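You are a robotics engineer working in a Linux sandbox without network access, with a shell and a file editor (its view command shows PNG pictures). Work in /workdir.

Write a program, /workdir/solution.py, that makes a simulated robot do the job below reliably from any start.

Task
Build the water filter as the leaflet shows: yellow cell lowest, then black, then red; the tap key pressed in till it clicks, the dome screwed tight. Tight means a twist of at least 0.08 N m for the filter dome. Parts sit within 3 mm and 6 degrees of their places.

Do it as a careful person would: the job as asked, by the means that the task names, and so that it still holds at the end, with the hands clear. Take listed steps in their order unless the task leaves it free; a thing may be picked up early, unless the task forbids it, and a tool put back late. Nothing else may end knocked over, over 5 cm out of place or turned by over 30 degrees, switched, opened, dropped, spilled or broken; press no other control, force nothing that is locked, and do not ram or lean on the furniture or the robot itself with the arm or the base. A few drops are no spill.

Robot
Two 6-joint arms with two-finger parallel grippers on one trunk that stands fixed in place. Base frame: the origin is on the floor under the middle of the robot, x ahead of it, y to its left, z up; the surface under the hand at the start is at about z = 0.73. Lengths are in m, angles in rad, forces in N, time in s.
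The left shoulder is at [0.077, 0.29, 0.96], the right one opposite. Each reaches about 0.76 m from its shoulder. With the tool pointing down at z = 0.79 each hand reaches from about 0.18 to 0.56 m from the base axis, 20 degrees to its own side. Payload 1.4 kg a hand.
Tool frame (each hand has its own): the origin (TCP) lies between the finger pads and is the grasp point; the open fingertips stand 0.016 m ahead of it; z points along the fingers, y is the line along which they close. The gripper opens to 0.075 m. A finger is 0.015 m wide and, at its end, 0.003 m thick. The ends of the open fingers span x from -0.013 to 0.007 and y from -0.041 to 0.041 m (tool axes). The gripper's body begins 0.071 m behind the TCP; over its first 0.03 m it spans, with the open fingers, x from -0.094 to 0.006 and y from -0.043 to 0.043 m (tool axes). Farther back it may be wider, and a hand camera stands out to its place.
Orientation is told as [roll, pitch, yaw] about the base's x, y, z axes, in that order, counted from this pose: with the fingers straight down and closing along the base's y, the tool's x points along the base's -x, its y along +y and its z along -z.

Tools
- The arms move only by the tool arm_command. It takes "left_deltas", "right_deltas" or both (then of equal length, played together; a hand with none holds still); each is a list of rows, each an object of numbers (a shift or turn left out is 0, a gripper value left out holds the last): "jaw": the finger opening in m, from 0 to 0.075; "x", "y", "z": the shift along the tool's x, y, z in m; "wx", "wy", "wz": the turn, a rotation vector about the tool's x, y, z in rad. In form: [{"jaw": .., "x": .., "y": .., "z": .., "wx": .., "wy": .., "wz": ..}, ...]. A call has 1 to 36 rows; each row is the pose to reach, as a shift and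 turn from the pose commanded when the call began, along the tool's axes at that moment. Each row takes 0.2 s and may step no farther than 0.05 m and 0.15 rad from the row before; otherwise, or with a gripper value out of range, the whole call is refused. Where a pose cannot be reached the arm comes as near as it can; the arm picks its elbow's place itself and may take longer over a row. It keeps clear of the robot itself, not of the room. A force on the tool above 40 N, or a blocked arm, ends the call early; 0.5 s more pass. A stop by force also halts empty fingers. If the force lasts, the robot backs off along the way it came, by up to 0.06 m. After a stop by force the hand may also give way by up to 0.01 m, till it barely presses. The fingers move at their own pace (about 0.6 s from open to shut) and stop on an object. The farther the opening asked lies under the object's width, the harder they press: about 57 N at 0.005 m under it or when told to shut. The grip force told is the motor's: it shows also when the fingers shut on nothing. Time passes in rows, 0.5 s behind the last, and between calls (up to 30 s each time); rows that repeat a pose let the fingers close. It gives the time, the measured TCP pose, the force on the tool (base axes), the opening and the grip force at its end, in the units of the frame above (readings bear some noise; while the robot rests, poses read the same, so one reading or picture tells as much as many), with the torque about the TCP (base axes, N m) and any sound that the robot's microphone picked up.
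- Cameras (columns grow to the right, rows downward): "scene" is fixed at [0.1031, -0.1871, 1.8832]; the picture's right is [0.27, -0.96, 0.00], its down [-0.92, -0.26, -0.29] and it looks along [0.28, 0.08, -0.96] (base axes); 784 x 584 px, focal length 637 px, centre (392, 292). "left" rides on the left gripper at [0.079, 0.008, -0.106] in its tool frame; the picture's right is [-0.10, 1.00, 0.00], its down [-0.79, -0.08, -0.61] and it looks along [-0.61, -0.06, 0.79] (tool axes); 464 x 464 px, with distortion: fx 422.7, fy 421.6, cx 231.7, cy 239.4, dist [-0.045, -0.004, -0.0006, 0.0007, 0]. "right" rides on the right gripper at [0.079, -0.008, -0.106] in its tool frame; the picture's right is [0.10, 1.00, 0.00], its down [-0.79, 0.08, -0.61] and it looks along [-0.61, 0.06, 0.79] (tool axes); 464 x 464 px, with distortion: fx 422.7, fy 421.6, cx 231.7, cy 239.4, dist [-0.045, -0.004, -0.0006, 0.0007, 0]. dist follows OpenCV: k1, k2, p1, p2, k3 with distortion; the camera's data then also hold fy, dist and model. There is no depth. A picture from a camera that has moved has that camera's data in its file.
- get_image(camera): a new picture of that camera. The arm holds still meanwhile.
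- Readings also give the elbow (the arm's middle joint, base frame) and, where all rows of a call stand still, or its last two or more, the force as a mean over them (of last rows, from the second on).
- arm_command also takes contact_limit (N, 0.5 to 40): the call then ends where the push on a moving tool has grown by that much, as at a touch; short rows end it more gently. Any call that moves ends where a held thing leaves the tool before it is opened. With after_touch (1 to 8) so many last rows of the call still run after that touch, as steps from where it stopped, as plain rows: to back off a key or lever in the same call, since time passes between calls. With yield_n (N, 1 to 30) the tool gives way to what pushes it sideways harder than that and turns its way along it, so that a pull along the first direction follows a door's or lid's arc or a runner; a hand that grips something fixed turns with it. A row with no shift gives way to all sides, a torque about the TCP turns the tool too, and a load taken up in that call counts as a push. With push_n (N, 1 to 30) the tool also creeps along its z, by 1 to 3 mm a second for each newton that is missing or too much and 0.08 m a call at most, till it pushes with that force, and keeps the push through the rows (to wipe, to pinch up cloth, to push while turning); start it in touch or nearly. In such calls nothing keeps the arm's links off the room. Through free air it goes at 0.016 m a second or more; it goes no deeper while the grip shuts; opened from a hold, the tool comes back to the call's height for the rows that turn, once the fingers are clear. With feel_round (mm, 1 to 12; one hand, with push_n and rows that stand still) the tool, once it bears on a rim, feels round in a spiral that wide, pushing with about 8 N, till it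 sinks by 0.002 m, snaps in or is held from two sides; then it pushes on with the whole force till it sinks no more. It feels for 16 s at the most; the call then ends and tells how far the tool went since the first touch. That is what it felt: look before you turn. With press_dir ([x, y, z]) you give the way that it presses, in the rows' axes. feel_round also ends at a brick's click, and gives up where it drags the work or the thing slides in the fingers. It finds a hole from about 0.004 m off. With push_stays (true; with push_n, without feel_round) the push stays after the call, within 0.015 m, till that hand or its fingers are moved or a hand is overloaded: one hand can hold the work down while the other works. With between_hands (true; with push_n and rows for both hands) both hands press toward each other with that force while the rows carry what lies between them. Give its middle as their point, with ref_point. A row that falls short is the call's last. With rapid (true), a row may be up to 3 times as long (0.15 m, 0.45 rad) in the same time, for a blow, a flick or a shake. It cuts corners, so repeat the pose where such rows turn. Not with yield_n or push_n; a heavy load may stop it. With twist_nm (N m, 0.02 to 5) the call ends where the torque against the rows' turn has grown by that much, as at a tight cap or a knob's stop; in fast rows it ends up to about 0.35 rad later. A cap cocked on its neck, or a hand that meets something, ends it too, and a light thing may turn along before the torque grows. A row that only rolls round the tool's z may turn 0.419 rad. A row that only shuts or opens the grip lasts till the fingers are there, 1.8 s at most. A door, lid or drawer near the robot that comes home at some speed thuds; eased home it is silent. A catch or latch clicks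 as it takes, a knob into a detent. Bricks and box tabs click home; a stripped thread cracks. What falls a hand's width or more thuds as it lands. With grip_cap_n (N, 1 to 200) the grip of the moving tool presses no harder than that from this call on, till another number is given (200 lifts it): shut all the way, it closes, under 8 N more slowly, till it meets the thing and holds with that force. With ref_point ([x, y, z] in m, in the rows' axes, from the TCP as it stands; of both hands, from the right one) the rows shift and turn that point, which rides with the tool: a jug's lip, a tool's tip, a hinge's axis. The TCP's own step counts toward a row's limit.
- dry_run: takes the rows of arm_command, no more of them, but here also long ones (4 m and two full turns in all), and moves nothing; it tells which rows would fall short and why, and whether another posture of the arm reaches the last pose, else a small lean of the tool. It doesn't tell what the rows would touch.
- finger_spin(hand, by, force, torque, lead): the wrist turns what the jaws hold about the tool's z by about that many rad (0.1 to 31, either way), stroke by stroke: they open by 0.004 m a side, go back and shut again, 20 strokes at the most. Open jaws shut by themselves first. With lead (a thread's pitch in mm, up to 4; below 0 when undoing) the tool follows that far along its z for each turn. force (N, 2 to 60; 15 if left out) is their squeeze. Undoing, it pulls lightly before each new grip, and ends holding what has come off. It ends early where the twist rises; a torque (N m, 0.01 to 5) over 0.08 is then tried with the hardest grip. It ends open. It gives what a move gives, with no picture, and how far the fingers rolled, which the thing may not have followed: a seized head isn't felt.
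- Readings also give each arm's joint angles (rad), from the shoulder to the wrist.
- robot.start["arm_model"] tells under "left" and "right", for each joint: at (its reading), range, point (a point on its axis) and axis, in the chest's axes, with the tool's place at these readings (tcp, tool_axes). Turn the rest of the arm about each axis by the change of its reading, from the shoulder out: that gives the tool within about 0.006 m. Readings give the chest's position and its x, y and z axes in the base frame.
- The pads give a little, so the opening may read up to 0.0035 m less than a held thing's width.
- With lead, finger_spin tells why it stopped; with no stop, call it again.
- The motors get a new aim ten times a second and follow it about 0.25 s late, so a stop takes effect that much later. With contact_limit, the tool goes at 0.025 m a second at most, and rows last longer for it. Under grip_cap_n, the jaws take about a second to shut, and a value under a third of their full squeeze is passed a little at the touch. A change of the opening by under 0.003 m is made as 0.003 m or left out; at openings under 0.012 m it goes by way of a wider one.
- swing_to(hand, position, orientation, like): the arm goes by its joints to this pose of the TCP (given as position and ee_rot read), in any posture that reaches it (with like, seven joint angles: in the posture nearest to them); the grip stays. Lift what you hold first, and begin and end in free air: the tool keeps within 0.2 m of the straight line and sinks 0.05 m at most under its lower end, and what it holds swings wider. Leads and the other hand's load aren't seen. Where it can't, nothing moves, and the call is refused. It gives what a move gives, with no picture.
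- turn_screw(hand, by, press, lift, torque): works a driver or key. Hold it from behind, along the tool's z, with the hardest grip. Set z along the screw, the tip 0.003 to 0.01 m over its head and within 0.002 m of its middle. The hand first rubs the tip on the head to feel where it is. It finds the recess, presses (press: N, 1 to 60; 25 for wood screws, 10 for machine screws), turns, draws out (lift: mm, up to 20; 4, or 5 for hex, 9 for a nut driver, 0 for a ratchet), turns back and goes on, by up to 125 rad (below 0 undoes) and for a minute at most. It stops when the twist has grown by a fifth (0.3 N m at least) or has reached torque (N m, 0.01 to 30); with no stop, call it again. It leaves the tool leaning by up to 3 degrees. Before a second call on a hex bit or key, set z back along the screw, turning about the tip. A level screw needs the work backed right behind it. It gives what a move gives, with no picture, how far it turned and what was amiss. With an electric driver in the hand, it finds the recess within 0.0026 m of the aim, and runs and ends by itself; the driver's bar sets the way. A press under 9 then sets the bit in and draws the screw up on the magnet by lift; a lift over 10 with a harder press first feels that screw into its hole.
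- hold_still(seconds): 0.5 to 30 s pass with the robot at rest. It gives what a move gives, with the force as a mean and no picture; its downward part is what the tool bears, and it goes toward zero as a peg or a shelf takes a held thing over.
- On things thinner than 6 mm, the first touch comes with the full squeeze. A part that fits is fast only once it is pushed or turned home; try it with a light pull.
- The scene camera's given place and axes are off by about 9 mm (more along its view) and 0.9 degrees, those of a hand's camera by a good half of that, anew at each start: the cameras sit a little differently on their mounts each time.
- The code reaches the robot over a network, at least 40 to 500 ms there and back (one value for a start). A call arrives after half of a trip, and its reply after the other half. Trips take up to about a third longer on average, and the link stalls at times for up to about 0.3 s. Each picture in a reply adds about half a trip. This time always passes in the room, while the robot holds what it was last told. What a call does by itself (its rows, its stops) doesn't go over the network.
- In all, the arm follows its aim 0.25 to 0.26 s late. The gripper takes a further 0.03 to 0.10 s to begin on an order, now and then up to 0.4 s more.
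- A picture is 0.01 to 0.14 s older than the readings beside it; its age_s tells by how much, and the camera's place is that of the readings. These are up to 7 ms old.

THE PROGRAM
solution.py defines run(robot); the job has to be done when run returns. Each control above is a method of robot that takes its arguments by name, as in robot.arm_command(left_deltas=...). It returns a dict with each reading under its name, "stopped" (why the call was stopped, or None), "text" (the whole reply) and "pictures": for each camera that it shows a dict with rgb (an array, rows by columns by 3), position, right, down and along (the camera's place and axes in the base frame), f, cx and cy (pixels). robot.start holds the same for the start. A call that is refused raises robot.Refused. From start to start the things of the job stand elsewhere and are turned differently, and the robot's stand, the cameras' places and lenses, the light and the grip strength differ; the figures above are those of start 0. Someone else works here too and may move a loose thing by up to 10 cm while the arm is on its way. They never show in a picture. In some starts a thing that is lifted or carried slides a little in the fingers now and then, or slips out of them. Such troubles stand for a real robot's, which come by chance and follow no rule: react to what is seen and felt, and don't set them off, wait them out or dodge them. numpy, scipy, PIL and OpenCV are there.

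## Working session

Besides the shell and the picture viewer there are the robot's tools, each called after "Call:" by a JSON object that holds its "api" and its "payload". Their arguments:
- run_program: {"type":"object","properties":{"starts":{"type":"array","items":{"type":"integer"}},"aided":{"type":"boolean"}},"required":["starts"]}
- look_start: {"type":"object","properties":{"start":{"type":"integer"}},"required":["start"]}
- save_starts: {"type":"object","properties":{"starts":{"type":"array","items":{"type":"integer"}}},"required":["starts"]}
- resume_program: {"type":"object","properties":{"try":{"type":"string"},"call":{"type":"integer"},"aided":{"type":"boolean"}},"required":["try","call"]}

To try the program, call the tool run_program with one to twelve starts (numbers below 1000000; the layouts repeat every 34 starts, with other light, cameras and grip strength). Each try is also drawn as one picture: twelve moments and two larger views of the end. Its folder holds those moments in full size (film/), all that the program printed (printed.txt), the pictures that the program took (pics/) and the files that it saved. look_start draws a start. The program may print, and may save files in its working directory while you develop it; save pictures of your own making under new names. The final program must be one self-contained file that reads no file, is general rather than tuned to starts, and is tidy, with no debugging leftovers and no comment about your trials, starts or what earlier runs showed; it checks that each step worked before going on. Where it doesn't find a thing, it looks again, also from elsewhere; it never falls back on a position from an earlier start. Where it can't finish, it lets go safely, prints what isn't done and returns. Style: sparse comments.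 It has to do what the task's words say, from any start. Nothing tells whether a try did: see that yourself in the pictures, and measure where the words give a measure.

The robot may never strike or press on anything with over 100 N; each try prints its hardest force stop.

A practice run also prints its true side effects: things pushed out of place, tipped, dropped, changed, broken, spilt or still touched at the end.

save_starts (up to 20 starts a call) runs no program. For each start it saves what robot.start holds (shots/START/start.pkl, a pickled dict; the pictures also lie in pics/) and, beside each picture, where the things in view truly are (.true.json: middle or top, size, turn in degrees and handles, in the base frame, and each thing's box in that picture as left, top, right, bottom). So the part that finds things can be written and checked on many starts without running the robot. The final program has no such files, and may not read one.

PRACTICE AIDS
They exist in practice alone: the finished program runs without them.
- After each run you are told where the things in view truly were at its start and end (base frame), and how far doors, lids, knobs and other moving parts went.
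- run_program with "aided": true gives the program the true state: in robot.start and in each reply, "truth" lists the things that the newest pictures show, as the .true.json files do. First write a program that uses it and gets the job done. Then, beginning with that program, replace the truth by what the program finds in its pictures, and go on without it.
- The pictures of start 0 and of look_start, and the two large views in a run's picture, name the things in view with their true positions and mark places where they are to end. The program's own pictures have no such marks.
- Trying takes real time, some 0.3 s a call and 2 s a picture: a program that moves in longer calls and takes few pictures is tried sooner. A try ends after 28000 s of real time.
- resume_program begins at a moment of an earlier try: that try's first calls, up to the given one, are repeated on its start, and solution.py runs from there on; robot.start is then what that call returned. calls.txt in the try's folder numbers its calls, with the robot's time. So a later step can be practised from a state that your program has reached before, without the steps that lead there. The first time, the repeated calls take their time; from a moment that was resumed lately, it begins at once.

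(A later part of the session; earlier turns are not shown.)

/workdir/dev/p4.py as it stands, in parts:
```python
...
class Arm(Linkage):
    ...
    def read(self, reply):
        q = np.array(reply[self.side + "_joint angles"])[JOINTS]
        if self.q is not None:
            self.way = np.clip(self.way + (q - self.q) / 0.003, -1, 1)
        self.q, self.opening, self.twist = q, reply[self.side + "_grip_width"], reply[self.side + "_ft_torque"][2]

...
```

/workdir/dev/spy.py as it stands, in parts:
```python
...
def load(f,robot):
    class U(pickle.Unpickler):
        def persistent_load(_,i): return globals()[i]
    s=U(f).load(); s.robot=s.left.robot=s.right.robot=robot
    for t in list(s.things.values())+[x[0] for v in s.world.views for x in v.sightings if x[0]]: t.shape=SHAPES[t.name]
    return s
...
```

```bash
cd /workdir; sed -n 108,250p dev/p4.py; cat dev/p6.py
```

```text
class Body:
    """Balls that cover an arm, for keeping it clear of things."""

    LINKS = [(1, 0.08, 1.06, 0.04), (1, 0.08, 1.15, 0.04), (1, 0.08, 1.224, 0.05), (2, 0.13, 1.284, 0.045),
             (2, 0.2, 1.284, 0.035), (2, 0.26, 1.284, 0.035), (2, 0.325, 1.284, 0.043), (3, 0.365, 1.265, 0.04),
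             (3, 0.385, 1.21, 0.04), (4, 0.325, 1.21, 0.042), (5, 0.325, 1.165, 0.036)]
    WRIST = 9
    HAND = [(x, y, -87, 17) for x in (-79, -56, -33, -10) for y in (-36, -12, 12, 36)] + \
           [(x, 0, -122, 11) for x in (0, 20, 40, 60)] + [(86, 0, -115, 20)]
    FINGER = [(4.5, 1.4, 14.8, 1.5), (-4, 1.4, 14.8, 1.5), (4, 2.2, 8, 2.2), (-9, 2.2, 8, 2.2), (3.5, 2.8, 0, 2.8),
              (-16, 2.8, 0, 2.8), (2.5, 3.8, -11, 3.8), (-11, 3.8, -11, 3.8), (-24, 3.8, -11, 3.8)] + \
             [(6 - r - share * width, r + 0.5, z, r)
              for z, r, width in ((-22, 6, 33), (-35, 8.5, 40), (-50, 11.5, 48), (-64, 12, 74))
              for share in (0, 0.5, 1)]

    def __init__(self, arm, opening, held=None):
        self.arm = arm
        links = np.array(self.LINKS)
        self.link = links[:, 0].astype(int)
        self.on_link = np.c_[links[:, 1], np.full(len(links), 0.3 * arm.sign), links[:, 2]]
        finger = np.array(self.FINGER)
        balls = [np.array(self.HAND) * MM] + [np.c_[c, finger[:, 3]] * MM for c in on_fingers(finger[:, :3], opening)]
        if held:
            balls.append(np.c_[apply(held.pose, held.shape.corners), np.full(len(held.shape.corners), 2 * MM)])
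        self.on_tool = np.vstack(balls)[:, :3]
        self.radii = np.r_[links[:, 3], np.vstack(balls)[:, 3]]
        self.tips = np.r_[np.zeros(len(links), bool), self.on_tool[:, 2] > -0.04]

    def centres(self, postures):
        arm = self.arm
        links = arm.shoulder() @ arm.links(postures + arm.slip(arm.weight(postures[len(postures) // 2]), 0))
        carriers, tool = links[:, self.link], links[:, 5] @ arm.rest
        on_link = (carriers[..., :3, :3] @ self.on_link[..., None])[..., 0] + carriers[..., :3, 3]
        return np.concatenate([on_link, self.on_tool @ tool[:, :3, :3].transpose(0, 2, 1) + tool[:, None, :3, 3]], 1)


class Room:
    """What one arm has to keep clear of: the furniture, the parts and the other arm.

    The fingertips need only a fifth of the margin from the parts named in snug, and then from the board.
    A wary arm also stays higher than the parts whose places aren't known.
    """

    def __init__(self, world, arm, opening=None, held=None, ignore=(), snug=(), alone=False, wary=False):
        self.arm, self.body = arm, Body(arm, max(arm.opening, arm.jaw) if opening is None else opening, held)
        self.things = [thing for thing in world.things.values() if thing.name not in ignore]
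        self.middle, self.snug = world.middle, snug
        known = [*world.things, *(a.held.name for a in world.arms if a.held)]
        self.level = BOARD + wary * max((SHAPES[name].height for name in SHAPES if name not in known), default=0)
        other = Body(arm.other, arm.other.opening, arm.other.held)
        self.others = None if alone else (other.centres(arm.other.q[None])[0], other.radii)

    def clearance(self, postures):
        centres, radii = self.body.centres(np.array(postures)), self.body.radii
        slack = 1 + 4 * self.body.tips * bool(self.snug)
        radii, slack = (np.broadcast_to(a, centres.shape[:2]) for a in (radii, slack))
        x, y, z = np.moveaxis(centres, -1, 0)
        ahead, aside = x - self.middle[0], y - self.middle[1]
        board = np.maximum.reduce([z - self.level, abs(aside) - 0.432, abs(ahead + 0.02) - 0.182])
        back_lip = np.maximum.reduce([abs(ahead - 0.154) - 0.008, z - 0.755, abs(aside) - 0.432])
        leaflet = np.maximum((0.16 + (z - TABLE) * 0.45 - ahead) * 0.9, aside + 0.08)
        towel = np.maximum(aside + 0.6, z - 0.82)
        own_stand = np.maximum(x - 0.19, z - 0.9)
        own_trunk = np.maximum(x - 0.1, abs(y) - 0.15)
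        free = np.minimum((np.minimum.reduce([z - TABLE, board, back_lip, leaflet]) - radii) * slack,
                          np.minimum.reduce([towel, own_stand, own_trunk, 0.485 - aside, 0.32 - ahead]) - radii)
        for thing in self.things:
            near = norm(centres - thing.middle) < thing.shape.radius + thing.shape.height / 2 + radii + 0.03
            apart = thing.shape.distance(apply(inverse(thing.pose), centres[near])) - radii[near]
            free[near] = np.minimum(free[near], apart * (slack[near] if thing.name in self.snug else 1))
        wrist_over_shoulder = norm(centres[:, Body.WRIST, :2] - self.arm.pivots[0, :2]) - 0.06
        free = np.minimum(free.min(1), wrist_over_shoulder)
        if self.others is not None:
            points, sizes = self.others
            close = norm(np.clip(points, centres.min((0, 1)), centres.max((0, 1))) - points) < 0.13
            if close.any():
                apart = cdist(centres.reshape(-1, 3), points[close]) - sizes[close]
                free = np.minimum(free, (apart.min(1).reshape(len(free), -1) - radii).min(1) - 0.012)
        return free

    def route(self, goal, margin, rng):
        """A short chain of postures to the goal that keeps the margin, or as much of it as its ends do."""
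        lengths = np.array([0.4, 0.45, 0.35, 0.2, 0.2, 0.08])
        nodes = np.array([self.arm.q, goal])
        ends = np.minimum(self.clearance(nodes) - 1.5 * MM, margin)

        def passable(a, b):
            q = np.linspace(a, b, 2 + int(norm((b - a) * lengths) / 0.008))
            needed = np.minimum((ends + 0.2 * norm((q[:, None] - nodes[:2]) * lengths)).min(1), margin)
            return (self.clearance(q[::3]) >= needed[::3]).all() and (self.clearance(q) >= needed).all()

        if passable(*nodes):
            return list(nodes)
        for T in map(self.arm.tool, nodes):
            ways_out = [self.arm.solve(shifted(T, unit(way) * length))
                        for way in (Z, -T[:3, 2], Z - X, 0.3 * Z - X) for length in (0.03, 0.07, 0.13)]
            nodes = np.vstack([nodes, *(q for q in ways_out if q is not None)])
        cost, checked, seeds = np.zeros((0, 0)), set(), nodes
        for spread in (0.15, 0.25, 0.15, 0.35, 0.25, 0.5, 0.7):
            a, b = seeds[rng.integers(len(seeds), size=(2, 70))]
            more = a + rng.uniform(0, 0.6, (70, 1)) * (b - a)
            more += rng.normal(size=(70, 6)) * spread * [0.6, 1, 1, 1, 0.6, 0.6]
            more = np.clip(more + [0, -0.6 * spread, 0, 0, 0, 0], self.arm.LOW + 0.1, self.arm.HIGH - 0.1)
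            nodes = np.vstack([nodes, more[self.clearance(more) > margin]])
            before, cost = cost, cdist(nodes * lengths, nodes * lengths) ** (1 + spread) + 0.02
            cost[:len(before), :len(before)] *= before > 0
            for _ in range(120):
                towards_goal = dijkstra(cost, indices=1, return_predecessors=True)[1]
                chain = [0]
                while towards_goal[chain[-1]] >= 0:
                    chain.append(towards_goal[chain[-1]])
                if chain[-1] != 1:
                    break
                for i, j in itertools.pairwise(chain):
                    if (i, j) not in checked and not passable(nodes[i], nodes[j]):
                        cost[i, j] = cost[j, i] = 0
                        break
                    checked.add((i, j))
                else:
                    return list(nodes[chain])
        if margin > 0.008:
            return self.route(goal, margin / 2, rng)
        raise Failed("no free way for the arm")


def paced(arm, chain):
    """Postures along a chain, a row apart, that ease off towards its end."""
    fine = np.vstack([np.linspace(a, b, 25)[1:] for a, b in itertools.pairwise(chain)])
    fine = np.vstack([chain[0], fine])
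    T = arm.nominal(fine)
    turned = Rotation.from_matrix(T[1:, :3, :3] @ T[:-1, :3, :3].transpose(0, 2, 1)).magnitude()
    moved, bent = norm(np.diff(T[:, :3, 3], axis=0)), abs(np.diff(fine, axis=0)).max(1)
    rows = np.maximum.reduce([moved / 0.04, turned / 0.13, bent / 0.16])
    along = np.r_[0, np.cumsum(rows)]
    marks = np.linspace(0, along[-1], math.ceil(along[-1]) + 1)
    marks = np.r_[marks[1:-1], along[-1] - min(0.25, along[-1] / 4), along[-1]]
    return list(np.array([np.interp(marks, along, column) for column in fine.T]).T)



# ---------------------------------------------------------------- how the parts are held and joined

class Joint:
    """How a part is held and where it goes, in millimetres.

    The fingers close at the height grip, aside from the axis, where the part has that width. Its bottom meets
    its base at mouth above the board, sits at seat, and comes straight down by lift; the last of the way, home,
    takes pressing or screwing. Where it misses, its edge (of that radius) is dipped in at a lean.
    """

    def __init__(self, base, grip, width, mouth, seat, lift, radius, lean, aside=0, home=0):
        self.base, self.lean = base, lean
        self.grip, self.width, self.mouth, self.seat, self.lift, self.radius, self.aside, self.home = \
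            np.array([grip, width, mouth, seat, lift, radius, aside, home]) * MM


STEPS = {
    "key": Joint("tank", 31, 7.6, 57.5, 42, 45, 6.6, 0.25, home=6),
    "case": Joint("tank", 39, 14, 25.5, 22, 125, 27.3, 0.05),
    "deck": Joint("tank", 22.5, 50, 125, 117, 35, 66, 0.05),
    "sleeve": Joint("deck", 61.5, 49, 143.5, 91.2, 75, 20.6, 0.11),
    "yellow": Joint("sleeve", 16, 33, 156.2, 96, 38, 16.5, 0.13),
    "black": Joint("sleeve", 16, 33, 156.2, 116, 38, 16.5, 0.13),
    "red": Joint("sleeve", 16, 33, 156.2, 136, 38, 16.5, 0.13),
    "dome": Joint("deck", 17, 58, 156.2, 136.2, 60, 24.6, -0.09, home=6.3),
    "ring": Joint("deck", 67, 3.5, 137.5, 129.8, 85, 70, 0.05, aside=68.2),
    "lid": Joint("ring", 30, 25, 214.8, 206.8, 35, 66, 0.05),
}
SPARE_GRIPS = {"case": (10, 54.6), "sleeve": (25, 41.2), "dome": (28, 57)}  # height and width
TIGHT = 0.08
SUNK = ("yellow", "black")
WATCHED = ("deck", "ring", "lid")
TAP = np.array([-0.1, 0, 0])
SPINS = [pose(R=turn(Z * a * math.pi / 12)) for a in range(24)]
FINGERTIPS = np.array([[5.5, 0, 16], [-5, 0, 16], [-15.8, 0, 3.8]]) * MM


class Hold:
    """A way to hold a part: fingers turned by R close on its point centre, where it has that width."""

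    def __init__(self, centre, R, width, awkward):
        self.hand = pose(centre - R @ [-MM, 0, 11 * MM], R)
        self.width, self.awkward = width, awkward
        self.opening = min(width + (0.024 if width > 0.02 else 0.018), WIDE)

    def narrowed(self):
        hold = copy.copy(self)
        hold.opening, hold.awkward = self.width + 0.011, self.awkward + 0.5
        return hold


def holds(name, pitches=np.arange(0, 0.8, 0.125)):
    joint = STEPS[name]
    return [Hold(Z * joint.grip + Y * aside, aim(math.pi / 2 * (name == "key"), pitch), joint.width, 0.6 * abs(pitch))
            for pitch in pitches for aside in {joint.aside, -joint.aside}]


def stem_holds(leans=(0, 0.2, 0.4, 0.6)):
    """Holds across the key's stem, which leave its paddle free for the other hand."""
    across = {flip: np.array([[0, 0, 1], [0, -flip, 0], [flip, 0, 0]]) for flip in (1, -1)}
    return [Hold(Z * (6 if flip > 0 else 3.5) * MM,
                 turn(Z * roll) @ turn(-Y * (lean + 0.4 * (flip < 0))) @ across[flip],
                 0.014, 0.8 * abs(roll) + 0.3 * abs(lean) + 0.2 * (flip < 0))
            for flip, lean, roll in itertools.product(across, leans, (0, -0.2, 0.2, -0.4, 0.4))]


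def odd_holds(name):
    """Holds from all sides for a part that has toppled; where it can, they leave its proper hold free."""
    if name == "key":
        return stem_holds(np.arange(-1, 1.1, 0.25))
    pitches = np.arange(-15, 17) * math.pi / 16
    if name not in SPARE_GRIPS:
        return holds(name, pitches)
    height, width = np.array(SPARE_GRIPS[name]) * MM
    return [Hold(Z * height, aim(0, pitch), width, 0) for pitch in pitches]


def twins(name):
    """The turns that leave a part looking the same."""
    if name == "key":
        return SPINS[::12]
    return SPINS + [S @ pose(Z * 0.02, turn(X * math.pi)) for S in SPINS if name in CELLS]


def upward(hand):
    """The steepest way up that lies between the fingers."""
    return unit(Z - hand[:3, 1] * hand[2, 1])


def entry(name, hand):
    """How far a part goes into its mouth before it is let go; hand is the tool's pose in the part's frame."""
    joint = STEPS[name]
    if name in CELLS:
        return apply(hand, FINGERTIPS)[:, 2].min() - 1.5 * MM
    return joint.mouth - joint.seat - joint.home


class Handler(Rig):
    """Picks parts up and puts them down."""

    SNUG = np.diag(np.array([0.8 * MM, 0.3 * MM, 0.8 * MM, 0.008, 0.02, 0.008]) ** 2)
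    LOOSE = np.diag(np.array([4 * MM, 0.4 * MM, 4 * MM, 0.015, 0.04, 0.015]) ** 2)

    def rate(self, arm, hands, rise, **room):
        """How well the arm can come down by rise to each of the tool poses; minus infinity where it can't."""
        ways = {}
        for i, T in enumerate(hands):
            if T[2, 2] < 0.2 and (low := arm.solve(T, 0.06)) is not None:
                if (high := arm.solve(shifted(T, upward(T) * rise), 0.06)) is not None:
                    ways[i] = [low, (low + high) / 2, high]
        rates = np.full(len(hands), -np.inf)
        if ways:
            q = np.array(list(ways.values()))
            free = self.room(arm, alone=True, held=None, **room).clearance(q.reshape(-1, 6)).reshape(-1, 3).min(1)
            leeway = np.minimum(q - arm.LOW, arm.HIGH - q).min((1, 2))
            ease = (np.minimum(free / 0.015, 1) + 0.7 * np.minimum(leeway / 0.35, 1)
                    + 0.6 * np.minimum(q[:, 0, 2] - 1.1, 0)
                    - 0.15 * abs(q[:, 0, 4] - math.pi / 2) - 0.08 * abs(q[:, 0, 5]))
            rates[list(ways)] = np.where(free > 2 * MM, ease + self.rng.normal(0, self.whim, len(ease)), -np.inf)
        return rates

    def standoff(self, name):
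        return SHAPES[name].height - STEPS[name].grip + 0.035

    def picks(self, thing, options):
        """The ways to pick a thing up with one of the holds, the best first: rating, arm, hold and twin."""
        found, turns = [], twins(thing.name)
        for arm, roomy in itertools.product(self.arms, options):
            for hold in (roomy, roomy.narrowed()):
                rates = self.rate(arm, [thing.pose @ S @ hold.hand for S in turns], self.standoff(thing.name),
                                  opening=hold.opening, snug=[thing.name])
                if rates.max() > -np.inf:
                    found.append((rates.max() - hold.awkward, arm, hold, turns[rates.argmax()]))
                    break
        return sorted(found, key=lambda way: -way[0])

    def pick(self, thing, arm, hold, twin, lift=0.03):
        name = thing.name
        self.park(arm.other)
        arm.jaw = hold.opening
        hand = thing.pose @ twin @ hold.hand
        for closer in (0, 0.02):
            self.travel(arm, arm.solve(shifted(hand, upward(hand) * (self.standoff(name) - closer)), 0))
            shot, view, matches = self.observe(arm)
            seen = name in matches or self.world.recognise(shot, view, thing, by_outline=True)
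            shown = shot.in_view(thing.shape, thing.pose)
            if seen or shown > 0.6:
                break
        self.world.adjust(1)
        thing.close_looks = 0
        if not seen and shown > 0.28 + self.whim:
            raise Failed(f"the {name} is not where it was")
        hand = thing.pose @ twin @ hold.hand
        arm.settle(hand, upward(hand), 1.8 * MM)
        self.grasp(arm, name, hold, thing.pose @ twin)
        del self.things[name]
        arm.glide(shifted(hand, lift * Z), stride=0.012)

    def pinch(self, arm, name, hold):
        arm.set_jaw(0, 5)
        if not max(hold.width / 2, hold.width - 4 * MM) < arm.opening < hold.width + 1.6 * MM:
            arm.set_jaw(hold.opening)
            raise Failed(f"the {name} did not come to lie well in the fingers")

    def grasp(self, arm, name, hold, T):
        """Closes the fingers on a part that has the pose T, which centres it and squares it between them."""
        self.pinch(arm, name, hold)
        planned = inverse(hold.hand)
        miss = gap(inverse(arm.pose) @ T, planned)
        arm.held, arm.grip = Thing(name, nudged(planned, miss * [1, 0, 1, 0, 1, 0]), self.SNUG), arm.opening

    def gauge(self, arm, *others):
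        """Measures the held part, which may have slid, and what is around it: by its own camera and the others'."""
        held, hand = arm.held, arm.pose
        shot, view = self.snap(arm)
        self.world.screen(shot)
        L, pads = both(hand[:3, :3]) @ lever(held.assumed[:3, 3] - 0.01 * Z), pose(0.01 * Z)
        snug, loose = L @ self.SNUG @ L.T, L @ self.LOOSE @ L.T
        noise = np.diag(World.FIT_NOISE ** 2) * 4
        swings = [pads @ pose(R=turn(Y * angle)) @ inverse(pads) for angle in np.linspace(-0.3, 0.3, 9)]
        stayed = shot.find(held.shape, [hand @ held.assumed], 2 * snug + noise)
        moved = shot.find(held.shape, [hand @ swing @ held.assumed for swing in swings], loose + noise, len(swings))
        if slid := (convincing(moved) and moved.shown > 0.3 and moved.edges > stayed.edges + 0.08
                    and norm(apply(inverse(hand) @ moved.pose @ inverse(held.assumed), 0.01 * Z) - 0.01 * Z) < 0.015):
            held.assumed = inverse(hand) @ moved.pose
        part = Thing(held.name, hand @ held.assumed, snug if convincing(stayed) and not slid else loose)
        self.things[held.name] = part
        self.world.recognise_all(shot, view)
        for other in others:
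            self.observe(other)
        del self.things[held.name]
        held.pose = inverse(arm.pose) @ part.pose
        if part.close_looks > 1:
            held.assumed = held.pose
        return part.close_looks

    def release(self, arm, rise):
        held, arm.held = arm.held, None
        T = arm.pose @ held.pose
        self.let_go_at = T[:3, 3]
        arm.set_jaw(arm.grip + (0.007 if held.name == "key" else 0.014), 4)
        self.things[held.name] = Thing(held.name, T, doubt_of(2 * MM, 3 * MM, 0.04, 0.04))
        self.back_off(arm, rise)

    def back_off(self, arm, rise):
        """Raises the hand by as much of rise as it can reach."""
        hand = arm.pose
        for share in (1, 0.7, 0.4, 0.2):
            with contextlib.suppress(Unreachable):
                arm.glide(shifted(hand, upward(hand) * rise * share), stride=0.012)
                return

    def roominess(self, name, spots):
        """The gap that a part on each of the spots has to the other parts and to the board's edges."""
        ahead, aside = (spots - self.world.middle).T
        gaps = [norm(spots - t.middle[:2]) - (t.shape.radius + t.shape.girth) / 2
                for t in self.things.values() if t.name != name]
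        return np.min([*gaps, ahead + 0.185, 0.14 - ahead, 0.42 - abs(aside)], 0) - SHAPES[name].radius

    def free_spots(self, name, arm):
        """Roomy places on the board that suit the arm, the best first."""
        grid = self.world.middle + list(itertools.product(np.arange(-0.16, 0.11, 0.025), np.arange(-0.38, 0.39, 0.025)))
        room = self.roominess(name, grid)
        worth = np.minimum(room, 0.06) - 0.12 * norm(grid - [0.4, 0.24 * arm.sign])
        spots = []
        for i in np.argsort(-worth):
            if room[i] > 0.008 and all(norm(grid[i] - spot) > 0.06 for spot in spots):
                spots.append(grid[i])
        return spots[:5]

    def landing(self, arm, name, hand, opening):
        """The best way to put a part down on the board, held at hand: its rating and the part's pose."""
        best = (-np.inf, None)
        leans = (0, -0.3, 0.3) if name == "sleeve" else (0, -0.3, 0.3, -0.6, 0.6)
        for rank, spot in enumerate(self.free_spots(name, arm)):
            for tilt in *leans, -1.57, 1.57, -2.3, 2.3, math.pi:
                R = turn(Y * tilt) @ (LYING_KEY if name == "key" else np.eye(3))
                poses = [resting(SHAPES[name], spot, S[:3, :3] @ R) for S in SPINS]
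                rates = self.rate(arm, [T @ hand for T in poses], 0.04, opening=opening, ignore=[name], snug=[name])
                rates = rates - 0.1 * rank - 1.5 * abs(tilt)
                if name == "key":
                    rates = rates + [T[:2, 2] @ unit([0.06, 0.3 * arm.sign] - spot) for T in poses]
                best = max(best, (rates.max(), poses[rates.argmax()]), key=lambda way: way[0])
                if rates.max() > 1:
                    return best
        return best

    def put_down(self, arm):
        name, hand = arm.held.name, inverse(arm.held.pose)
        rating, T = self.landing(arm, name, hand, arm.grip + 0.014)
        if rating == -np.inf:
            raise Failed(f"there is no place to put the {name} down")
        self.travel(arm, arm.solve(shifted(T @ hand, 0.04 * Z), 0))
        self.gauge(arm)
        arm.follow(arm.line(T @ inverse(arm.held.pose), stride=0.008))
        arm.follow([arm.q] * 3, np.r_[-1.5 * Z, 0, 0, 0])
        self.release(arm, self.standoff(name))

    def relocate(self, thing):
        """Sets a part that can't be taken to its seat as it lies onto a better place, and more upright."""
        name = thing.name
        ways = [(rating + self.landing(arm, name, hold.hand, hold.width + 0.014)[0], arm, hold, twin)
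                for rating, arm, hold, twin in self.picks(thing, odd_holds(name))[:12]]
        rating, arm, hold, twin = max(ways, key=lambda way: way[0], default=[-np.inf] * 4)
        if rating == -np.inf:
            return self.shove(thing)
        self.pick(thing, arm, hold, twin)
        self.put_down(arm)

    def shove(self, thing):
        """Pushes a part that can't be grasped where it lies towards more room, with shut fingers."""
        name, hull, best = thing.name, apply(thing.pose, thing.shape.hull), (-np.inf, None, None)
        bottom, top = hull[:, 2].min(), hull[:, 2].max()
        for arm in self.arms if bottom < BOARD + 0.007 else ():
            beside, past = (self.room(arm, opening=0, alone=True, snug=[name], ignore=i) for i in ((), [name]))
            for yaw, spin, heading in self.rng.uniform(-math.pi, math.pi, (5000, 3)):
                R, way = aim(yaw, self.rng.uniform(0, 1.2)) @ turn(Z * spin), turn(Z * heading) @ X
                now, soon, then = self.roominess(name, (thing.middle + np.outer([0, 0.015, 0.05], way))[:, :2])
                if soon < now - MM or then < now + 5 * MM:
                    continue
                tip = thing.middle + way * (((hull - thing.middle) @ way).min() - 0.01)
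                tip[2] = self.rng.uniform(bottom + 0.005, min(top - 0.004, bottom + 0.02))
                start = pose(tip - 0.016 * R[:, 2], R)
                hands = [shifted(start, step) for step in (0.04 * unit(Z - R[:, 2]), 0, 0.03 * way, 0.06 * way)]
                if all(q is not None for q in [arm.solve(T, 0.08) for T in hands[::-1]]):
                    postures = [arm.solve(T) for T in hands]
                    if (free := min(beside.clearance(postures[:2]).min(), past.clearance(postures[2:]).min())) > 4 * MM:
                        best = max(best, (min(then, 0.04) + 2 * min(free, 0.012), arm, hands), key=lambda way: way[0])
        _, arm, hands = best
        if not arm:
            raise Failed(f"the {name} lies where it can't be taken")
        self.park(arm.other)
        arm.set_jaw(0, 4)
        self.travel(arm, arm.solve(hands[0], 0))
        self.observe(arm)
        arm.settle(hands[1], unit((hands[0] - hands[1])[:3, 3]), 2 * MM)
        del self.things[name]
        self.let_go_at = thing.middle
        arm.glide(hands[-1], stride=0.006)
        arm.glide(hands[2], shifted(hands[2], (hands[0] - hands[1])[:3, 3]))
```

```bash
cd /workdir; cat dev/p7.py
```

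```text
# ---------------------------------------------------------------- building the filter

def pressing(force):
    return np.r_[-force * Z, 0, 0, 0]


class Builder(Handler):
    """Does the leaflet's steps."""

    def __init__(self, robot):
        super().__init__(robot)
        self.twists = []

    def seat(self, name, height=None):
        """The part's pose on its base, at its seat's height or another one."""
        base = righted(self.things[STEPS[name].base].pose)
        x, y, _ = apply(base, TAP * (name == "key"))
        return pose([x, y, BOARD + (STEPS[name].seat if height is None else height)], base[:3, :3])

    def renew_stack(self, play=0.6 * MM):
        """Lets the next pictures tell afresh where the tank and its parts are, since they may have shifted."""
        T = settled("tank", self.things["tank"].pose)
        tank = self.things["tank"] = Thing("tank", T, doubt_of(2 * MM, 0.3 * MM, 0.004, 0.02))
        for name in self.built:
            self.things[name] = Thing(name, self.seat(name), doubt_of(play, 0.3 * MM, 0.004, 0.05), tank)
        self.world.adjust(1)

    def review(self):
        """Also finds the tank afresh, by the widest of its parts, if it is gone from its place."""
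        shot, view, matches = super().review()
        stack = [name for name in ("tank", *self.built) if name in ("tank", *WATCHED)]
        if "tank" in self.things and not matches.keys() & stack:
            top, tank = self.things[stack[-1]], self.things["tank"]
            shot.screens = []
            guesses = [pose(np.r_[spot[:2], top.pose[2, 3]], top.pose[:3, :3])
                       for spot in self.world.spots(tank.middle, 0.1)]
            found = shot.find(top.shape, guesses, self.world.seeming_doubt(view, top.pose) + STANDING, 6)
            if convincing(found):
                T = shifted(tank.pose, (found.pose - top.pose)[:3, 3] * [1, 1, 0])
                doubt = doubt_of(3 * MM, 0.3 * MM, 0.004, 0.05)
                yaws = [T @ pose(R=turn(Z * yaw)) for yaw in np.linspace(-0.8, 0.8, 17)]
                turned = shot.find(tank.shape, yaws, doubt, len(yaws))
                self.things["tank"] = Thing("tank", turned.pose if turned.edges else T, doubt)
                self.renew_stack()
        return shot, view, matches

    def rate_puts(self, arm, name, hand, width):
        goal = self.seat(name, STEPS[name].mouth - entry(name, hand))
        turns = twins(name)[:len(SPINS)]
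        return self.rate(arm, [goal @ S @ hand for S in turns], STEPS[name].lift, opening=width + 0.006,
                         ignore=[name] + ["tank"] * (name == "key"), snug=["tank", *self.built])

    def fetch(self, thing):
        """Takes a part in a hold in which it can be set in; tells the arm, or None if there's no such hold."""
        name = thing.name
        if tilt_of(thing.pose) > 0.7 and (name == "key" or name in SPARE_GRIPS):
            return self.fetch_lying(thing)
        ways = []
        for rating, arm, hold, twin in self.picks(thing, holds(name)):
            puts = self.rate_puts(arm, name, hold.hand, hold.width)
            ways.append((0.7 * rating + puts.max() + 0.5 * np.isfinite(puts).mean(), arm, hold, twin))
        rating, arm, hold, twin = max(ways, key=lambda way: way[0], default=[-np.inf] * 4)
        if rating == -np.inf:
            return None
        self.pick(thing, arm, hold, twin)
        return arm

    def meeting(self, giver, name, offered, width, grip):
        """The best pose for one hand to offer a part, held at that width, and the other to take it with grip."""
        taker, options, turns = giver.other, [], twins(name)
        offering = self.room(giver, opening=width, held=None, alone=True)
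        taking = self.room(taker, opening=grip.opening, held=None, alone=True)
        for _ in range(2500):
            yaw, pitch, spin = self.rng.uniform([-1.7, 0.3, -2], [0.3, 1.5, 2])
            R = aim(yaw * giver.sign, pitch) @ turn(Z * spin)
            hand = pose(self.rng.uniform([0.3, -0.16, 0.94], [0.44, 0.16, 1.06]), R)
            if (offer := giver.solve(hand, 0.2)) is None:
                continue
            for twin in self.rng.permutation(turns)[:6]:
                T = hand @ offered @ twin @ grip.hand
                take, wait = (taker.solve(shifted(T, -back * T[:3, 2]), 0.15) for back in (0, self.standoff(name)))
                if take is not None and wait is not None:
                    a, b = offering.body, taking.body
                    apart = cdist(a.centres(offer[None])[0], b.centres(take[None])[0]) - a.radii[:, None] - b.radii
                    apart[np.ix_(a.tips, b.tips)] += 1 if name == "key" else 0.012
                    free = min(offering.clearance([offer])[0], taking.clearance([take, wait]).min(), 0.04)
                    ease = min(giver.leeway(offer), taker.leeway(take), 0.5)
                    beside_tank = min(norm((hand - self.things["tank"].pose)[:2, 3]), 0.12)
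                    if apart.min() > 0.018 and free > 0.015:
                        options.append((min(apart.min(), 0.035) * 40 + free * 20 + ease + beside_tank * 6, hand, twin))
            if len(options) > 60:
                break
        return max(options, key=lambda o: o[0], default=None)

    def fetch_lying(self, thing):
        """Picks up a part that lies on its side or head, and hands it over into its proper hold."""
        name, grips = thing.name, {}
        for arm in self.arms:
            rated = [(self.rate_puts(arm, name, hold.hand, hold.width).max() - hold.awkward, hold)
                     for hold in holds(name, (0, 0.15, 0.3, 0.45))]
            grips[arm] = max(rated, key=lambda o: o[0])
        for _, giver, hold, twin in self.picks(thing, stem_holds() if name == "key" else odd_holds(name))[:10]:
            rating, grip = grips[giver.other]
            if rating > -np.inf and self.meeting(giver, name, inverse(hold.hand), hold.width, grip):
                self.pick(thing, giver, hold, twin)
                self.hand_over(giver, grip)
                return giver.other
        return None

    def hand_over(self, giver, grip):
        taker, name = giver.other, giver.held.name
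        self.gauge(giver)
        if not (meeting := self.meeting(giver, name, giver.held.pose, giver.grip, grip)):
            raise Failed("the hands can't meet")
        _, hand, twin = meeting
        self.travel(giver, giver.solve(hand, 0))

        def before(distance):
            return giver.pose @ giver.held.pose @ twin @ grip.hand @ pose(-Z * distance)

        taker.jaw = min(grip.opening + 0.004, WIDE)
        self.travel(taker, taker.solve(before(self.standoff(name) + 5 * MM), 0))
        self.gauge(giver, taker)
        taker.glide(before(0.022))
        self.gauge(giver, taker)
        taker.settle(before(0), -before(0)[:3, 2])
        self.grasp(taker, name, grip, giver.pose @ giver.held.pose @ twin)
        giver.held = None
        giver.set_jaw(giver.grip + 0.021, 4)
        giver.glide(giver.pose @ pose(-Z * 0.05))
        giver.set_jaw(WIDE)
        self.gauge(taker, giver)
        self.park(giver)

    def enter(self, arm, mouth, depth, radius, lean, toward):
        """Lowers the held part into its mouth under a light push; tells by how much it stays short of the depth.

        With a lean, its edge dips in first and leads it to the middle before it is righted.
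        """
        hand, dip, bias = inverse(arm.held.pose), radius * abs(lean), toward * 2 * MM * bool(lean)
        tilted = pose(mouth[:3, 3], turn(np.cross(Z, toward) * lean) @ mouth[:3, :3])
        arm.settle(shifted(tilted, Z * (dip + 2.5 * MM) - bias) @ hand)
        sunk = min(dip + 2 * MM, depth)
        stages = [(shifted(tilted, -bias), 3, 0, 0),
                  (shifted(tilted, -bias - Z * MM), 2, 0.2, 1.5),
                  (shifted(tilted, -Z * sunk / 2), 3, 1, 2),
                  (shifted(mouth, -Z * sunk), math.ceil(abs(lean) / 0.025) + 1, 1, 2.5),
                  (shifted(mouth, -Z * depth), 3 + math.ceil(depth / 0.006), 0, 2.5),
                  (shifted(mouth, -Z * depth), 2, 0, 4)]
        if not lean:
            stages = [(shifted(mouth, -Z * sunk), 4, 0, 0), (shifted(mouth, -Z * sunk), 3, 0, 2), *stages[-2:]]
        postures, pushes, A, push = [], [], arm.pose @ arm.held.pose, np.zeros(6)
        for B, rows, sideways, down in stages:
            B, last, push = shifted(B, arm.offset), push, pressing(down) + np.r_[toward * sideways, 0, 0, 0]
            for share in np.arange(1, rows + 1) / rows:
                postures.append(arm.solve(nudged(A, gap(B, A) * share) @ hand, 0))
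                pushes.append(last + (push - last) * share)
            A = B
        if any(q is None for q in postures):
            raise Unreachable
        arm.follow(postures, pushes)
        return (arm.pose @ arm.held.pose)[2, 3] - mouth[2, 3] + depth

    def insert(self, arm):
        """Carries the held part to its mouth and sets it in."""
        name = arm.held.name
        joint = STEPS[name]
        self.gauge(arm)
        rates = self.rate_puts(arm, name, inverse(arm.held.pose), arm.grip)
        if rates.max() == -np.inf:
            raise Failed(f"the {name} can't be set in as it is held")
        twin = twins(name)[rates.argmax()]

        def over(height):
            return self.seat(name, joint.mouth + height) @ twin @ inverse(arm.held.pose)

        def measure(watched):
            """Measures part and mouth together, if need be with the other hand watching. Tells if it sees the tank."""
            watchers = []
            if watched:
                with contextlib.suppress(Failed):
                    self.watch(arm.other, self.seat(name, joint.mouth)[:3, 3])
                    watchers.append(arm.other)
            self.renew_stack()
            self.gauge(arm, *watchers)
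            return any(self.things[base].close_looks for base in ("tank", *self.built))

        self.park(arm.other)
        self.travel(arm, arm.solve(over(joint.lift - entry(name, inverse(arm.held.pose))), 0))
        if not measure(name in WATCHED) and not measure(True):
            raise Failed("the tank is not where it was")
        for attempt, angle in enumerate((None, 0, None, math.pi, math.pi / 2, -math.pi / 2)):
            arm.glide(over(0.012), stride=0.012)
            measure(attempt > 0)
            if attempt > 0:
                self.park(arm.other)
            depth = entry(name, inverse(arm.held.pose))
            toward = turn(Z * (angle or 0)) @ unit(arm.pose[:3, 0] * [1, 1, 0])
            with contextlib.suppress(Unreachable):
                if self.enter(arm, self.seat(name, joint.mouth) @ twin, depth, joint.radius,
                              0 if angle is None else joint.lean, toward) < min(3 * MM, 0.6 * depth):
                    return twin
        arm.glide(over(0.012), stride=0.012)
        raise Failed(f"the {name} does not go in")

    def press_key(self, arm, twin):
        """Pushes the held key harder and harder, till it clicks."""
        arm.heard = ""
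        for force in (6, 9, 11, 12.5, 14, 16, 18, 20):
            q = arm.solve(self.seat("key", (arm.pose @ arm.held.pose)[2, 3] - BOARD) @ twin @ inverse(arm.held.pose), 0)
            arm.follow([arm.q if q is None else q] * 3, pressing(force))
            if clicked := "snap" in arm.heard or "click" in arm.heard:
                break
        arm.follow([arm.q] * 2, pressing(2))
        return clicked

    def proud(self, name):
        """How far a part is seen to stand above its seat."""
        thing = self.things[name]
        return (thing.middle - apply(self.seat(name), thing.shape.middle))[2]

    def sits(self, name):
        thing, seat = self.things[name], self.seat(name)
        aside = norm((thing.middle - apply(seat, thing.shape.middle))[:2])
        askew = abs(thing.pose[:3, 0] @ seat[:3, 1]) if name == "key" else 0
        captive = name in ("red", "dome")
        slack = 2 if captive else 1
        return (aside < 3 * MM * slack and max(tilt_of(thing.pose), askew) < 0.09 * slack
                and self.proud(name) < 2.5 * MM * slack + STEPS[name].home * captive)

    def check(self, name, cameras):
        """Tells by sight whether a part that was let go at its seat sits there; if not, notes where it is seen."""
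        seat = self.seat(name, STEPS["red"].seat if name in SUNK else None)
        for camera in [*cameras, None, None]:
            self.renew_stack()
            part = self.things[name] = Thing(name, seat, doubt_of(2 * MM, 3 * MM, 0.04, 0.06))
            shot, view, matches = self.observe(camera or self.look_at(part.middle, steep=0.7), skip=SUNK)
            if name in SUNK:
                if "sleeve" in matches and self.mouth_is_clear(shot):
                    return True
                self.world.recognise(shot, view, part)
                self.world.adjust()
            seen = part.close_looks and self.proud(name) > -3.5 * MM
            if seen and name not in SUNK and self.sits(name):
                return True
        if not seen:
            del self.things[name]
        return False

    def mouth_is_clear(self, shot):
        """Whether the sleeve's bare wall shows inside its mouth, so that no cell is stuck there."""
        mouth = self.seat("red", STEPS["red"].mouth)[:3, 3]
        away = unit((mouth - shot.camera[:3, 3]) * [1, 1, 0])
        ways = np.array([turn(Z * angle) @ away for angle in np.linspace(-0.8, 0.8, 9)])
        pixels = shot.pixels(mouth + np.array([0.012 * ways, -0.021 * ways]))
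        inside, flange = np.median(sample(shot.tones, pixels), 1)
        red, green, blue = inside - flange
        return shot.unmasked(pixels).mean() > 0.8 and red - blue < 0.6 and green > -1.55

    def recover(self):
        """Gets both hands empty and clear."""
        for arm in self.arms:
            with contextlib.suppress(Failed):
                if not arm.held and arm.jaw < 0.02:
                    arm.set_jaw(0.03)
                if self.room(arm, held=None).clearance([arm.q])[0] < 0.06:
                    self.back_off(arm, 0.08)
        for arm in sorted(self.arms, key=lambda a: bool(a.held)):
            with contextlib.suppress(Failed):
                if arm.held:
                    self.put_down(arm)
                self.park(arm)

    def fit(self, name):
        """Sets a part in, wherever it is by now."""
        if not (arm := next((a for a in self.arms if a.held), None)):
            hint, self.let_go_at = self.let_go_at, None
            astray = np.inf if hint is None else norm((hint - self.seat(name)[:3, 3])[:2])
            at_seat = astray < 0.025 and (name not in SUNK or name in self.things)
            if at_seat and self.check(name, []):
                return
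            if not (at_seat and name in self.things or self.locate(name, hint)):
                if (astray < 0.06 or name not in SUNK) and self.check(name, []):
                    return
            if not (thing := self.things.get(name)):
                raise Missing(name)
            if not (arm := self.fetch(thing)):
                thing.close_looks = 0
                self.relocate(thing)
                raise Failed(f"the {name} had to be moved first")
        twin = self.insert(arm)
        clicked = name == "key" and self.press_key(arm, twin)
        self.release(arm, STEPS[name].lift)
        if not (self.check(name, [arm.other if name in WATCHED else arm]) or clicked):
            raise Failed(f"the {name} does not sit right")

    def persist(self, action, *arguments):
        """Repeats an action till it works, choosing holds and postures with more variety each time."""
        searches = 0
        for self.whim in np.linspace(0, 0.4, 12):
            try:
                return action(*arguments)
            except Failed as trouble:
                if (searches := searches + isinstance(trouble, Missing)) == 3:
                    raise
                print(f"{trouble}; trying again")
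                if isinstance(trouble, Dropped):
                    self.let_go_at = trouble.place
                self.recover()
        raise Failed("too many attempts failed")

    def do_step(self, name):
        self.let_go_at = self.first_shot = None
        self.persist(self.fit, name)
        if name == "dome":
            self.persist(self.tighten)
        if name == "lid":
            self.persist(self.centre)
        self.built.append(name)
        self.renew_stack()

    def dome_hand(self, hold, spin):
        return self.seat("dome", STEPS["dome"].seat + STEPS["dome"].home) @ pose(R=turn(Z * spin)) @ hold.hand

    def widest_arc(self):
        """The arm and hold that can turn the dome farthest at a stroke, and the spins that it runs through."""
        ways, step = [], 2 * math.pi / len(SPINS)
        for arm, hold in itertools.product(self.arms, holds("dome")):
            hands = [self.dome_hand(hold, i * step) for i in range(len(SPINS))]
            rates = np.tile(self.rate(arm, hands, 0.06, opening=WIDE, snug=["dome"]), 2)
            for first, steps in itertools.product(range(len(SPINS)), range(2, 11)):
                worth = min(rates[first:first + steps + 1].min(), 1.3) + 0.12 * steps - hold.awkward
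                ways.append((worth, arm, hold, np.linspace(first + steps, first, 4 * steps + 1) * step))
        worth, *way = max(ways, key=lambda way: way[0])
        if worth == -np.inf:
            raise Failed("the dome can't be turned from anywhere")
        return way

    def stroke(self, arm, hold, spins, push):
        """Turns the dome through the spins, and the open hand back. Tells whether the twist has risen to tight."""
        arm.settle(self.dome_hand(hold, spins[0]))
        postures = [arm.solve(self.dome_hand(hold, spin), 0) for spin in spins]
        if any(q is None for q in postures):
            raise Unreachable
        self.pinch(arm, "dome", hold)
        for done in range(5, len(postures) + 1, 4):
            stopped = arm.follow(postures[done - 4:done], pressing(push))
            self.twists.append(arm.twist)
            rise = np.array(self.twists[-2:]) - np.median(self.twists[:40])
            if (tight := rise.min() > TIGHT or rise[-1] > 3 * TIGHT) or stopped:
                break
        arm.set_jaw(WIDE, 4)
        arm.follow(postures[:done][::-2])
        return tight

    def tighten(self):
        """Screws the dome down. Pressing on it keeps the loose deck from turning along till the dome is tight."""
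        arm, hold, spins = self.widest_arc()
        self.park(arm.other)
        arm.jaw = WIDE
        self.travel(arm, arm.solve(shifted(self.dome_hand(hold, spins[0]), 0.04 * Z), 0))
        tight = False
        for turned in np.arange(0, 24, np.ptp(spins)):
            self.renew_stack()
            dome = self.things["dome"] = Thing("dome", self.seat("dome", self.things["dome"].pose[2, 3] - BOARD),
                                               doubt_of(0.6 * MM, 3 * MM, 0.01, 0.05), self.things["tank"])
            self.observe(arm)
            down = dome.close_looks and self.proud("dome") < 0.4 * STEPS["dome"].home
            if tight and down:
                return self.back_off(arm, 0.06)
            tight = self.stroke(arm, hold, spins, np.interp(turned, [8, 11, 15, 19], [7, 8.5, 8.5, 11]))
        raise Failed("the dome is not tight yet")

    def lid_astray(self):
        """How far the lid is seen to lie from the tank's axis, from two sides and from above."""
        self.renew_stack(1.2 * MM)
        tank = self.things["tank"]
        lid = self.things["lid"] = Thing("lid", self.seat("lid"), doubt_of(2 * MM, 0.5 * MM, 0.005, 0.05), tank)
        point = (tank.middle + lid.middle) / 2 - 0.03 * Z
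        for arm in sorted(self.arms, key=lambda a: -norm(a.q - self.parking[a])):
            side = unit(np.array([-1, arm.sign, 0.8]))
            with contextlib.suppress(Failed):
                self.view(arm, point, (0.32, 0.4), lambda q, eye: 20 * side @ unit(eye - point), 900)
                self.observe(arm)
            self.park(arm)
        self.observe()
        return norm((lid.middle - tank.middle)[:2])

    def centre(self):
        """Draws the lid to the tank's axis if the play in the joints below it has added up."""
        if self.lid_astray() < 2 * MM + self.whim * 5 * MM:
            return
        lid = self.things["lid"]
        if ways := self.picks(lid, holds("lid")):
            arm = ways[0][1]
            with contextlib.suppress(Failed):
                self.pick(lid, *ways[0][1:], lift=MM)
                goal = shifted(arm.pose, -arm.offset)
                for _ in range(8):
                    miss = (self.things["tank"].pose - arm.pose @ arm.held.pose)[:3, 3] * [1, 1, 0]
                    if norm(miss) < 0.7 * MM:
                        break
                    goal = shifted(goal, 0.7 * miss)
                    arm.glide(goal, goal)
            if arm.held:
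                self.release(arm, STEPS["lid"].lift)
        raise Failed("the lid lay off centre")

    def build(self):
        self.survey()
        for name in STEPS:
            self.do_step(name)


def run(robot):
    builder = Builder(robot)
    try:
        builder.build()
    except Exception as trouble:
        print(f"Stopped: {trouble}. Not done: {', '.join(name for name in STEPS if name not in builder.built)}.")
    builder.recover()
```

```bash
cd /workdir; sleep 570; cat tmp/sv_new?.txt | wc -l
```

```text
70
```

```bash
cd /workdir; sleep 30; cat > tmp/g5.py <<'E'
exec(open('/workdir/dev/lib.py').read())
R={}
for p in (0,1): R.update(pickle.load(open(f'tmp/svres_{sys.argv[1]}_{p}.pkl','rb')))
print(len(R)); rat=[];M=[]
for k,r in sorted(R.items()):
    for j,side in enumerate(('left','right')):
        V=[v for v in r['views'] if v[0]==side]
        shown=[n in m for c,m,d,f in V for n in d]
        x=np.mean(shown[-15:]); rat.append(x); nf=sum(v[3] for v in V)
        M.append(r['errors'][j][12:15]@r['rest'][j][:3,:3])
        zero=[ '%d/%d'%(len(set(m)&set(d)),len(d)) for c,m,d,f in V]
        if x<.6 or nf<4 or not all(v[3] for v in V[:4]) or any(len(d)>=3 and not m for c,m,d,f in V): print(k,side,'%.2f'%x,''.join('f' if v[3] else '-' for v in V),zero,(r['errors'][j][12:18]*1e3).round(1))
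print(np.percentile(rat,[0,5,50])); M=np.array(M)*1e3; print('mount in camera axes sd',M.std(0),'max',abs(M).max(0),'mean',M.mean(0))
E
python tmp/g5.py new
```

```text
45
014_start15 left 0.53 ffff---- ['0/0', '2/2', '2/2', '4/7', '2/2', '5/6', '1/4', '4/7'] [-7.6 -0.2 10.1  2.4  4.  -6.8]
014_start8 left 0.53 ffff---- ['0/1', '2/2', '1/1', '5/9', '3/3', '4/6', '4/7', '2/4'] [ -1.5  -1.1   1.2 -10.5  -2.3  -4.8]
020_start116 left 0.53 ffff---- ['0/0', '2/2', '2/2', '3/6', '2/2', '3/5', '1/4', '4/6'] [-6.7 -3.7  3.  -7.6  2.4  1.3]
[0.5333 0.6    0.8667]
mount in camera axes sd [3.1718 2.9169 6.34  ] max [ 9.2621 10.024  12.5972] mean [-0.6004 -1.3199  0.3052]
```

```bash
cd /workdir; wc -l tmp/sv_new?.txt; pgrep -fa sv.py; tail -2 tmp/sv_new0.txt; sleep 200;  pgrep -fa sv.py; python tmp/g5.py new
```

```text
  45 tmp/sv_new0.txt
  45 tmp/sv_new1.txt
  90 total
027_start328 1/1f 2/2f 2/2f 6/8f 3/5 5/6 5/5 3/3 0/0f 4/4f 4/4f 5/6f 3/5 5/5 2/2 2/3 48s
027_start330 0/0f 3/3f 2/2f 6/8f 3/4 2/4 5/5 3/3 0/0f 2/2f 2/2f 6/9f 5/5 4/6 3/4 5/5 35s
91
014_start15 left 0.53 ffff---- ['0/0', '2/2', '2/2', '4/7', '2/2', '5/6', '1/4', '4/7'] [-7.6 -0.2 10.1  2.4  4.  -6.8]
014_start8 left 0.53 ffff---- ['0/1', '2/2', '1/1', '5/9', '3/3', '4/6', '4/7', '2/4'] [ -1.5  -1.1   1.2 -10.5  -2.3  -4.8]
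015_start8 left 0.53 ffff---- ['1/1', '2/2', '1/1', '5/9', '3/3', '4/6', '4/7', '2/4'] [ -1.6  -1.2   1.2 -10.7  -2.   -4.8]
018_start40 left 0.53 ffff---- ['3/3', '2/2', '2/2', '3/7', '1/1', '4/6', '3/6', '3/7'] [-5.1 -4.1  0.6 -6.6 -4.5  4.5]
020_start116 left 0.53 ffff---- ['0/0', '2/2', '2/2', '3/6', '2/2', '3/5', '1/4', '4/6'] [-6.7 -3.7  3.  -7.6  2.4  1.3]
025_start312 left 0.53 ffff---- ['0/0', '2/2', '2/2', '5/8', '3/3', '3/6', '4/6', '3/7'] [-4.4  1.6  5.4 -2.3  3.8 -5.4]
[0.5333 0.6    0.8667]
mount in camera axes sd [3.2405 2.9115 6.1006] max [ 9.2779 10.024  14.3352] mean [-0.3004 -1.445   0.9385]
```

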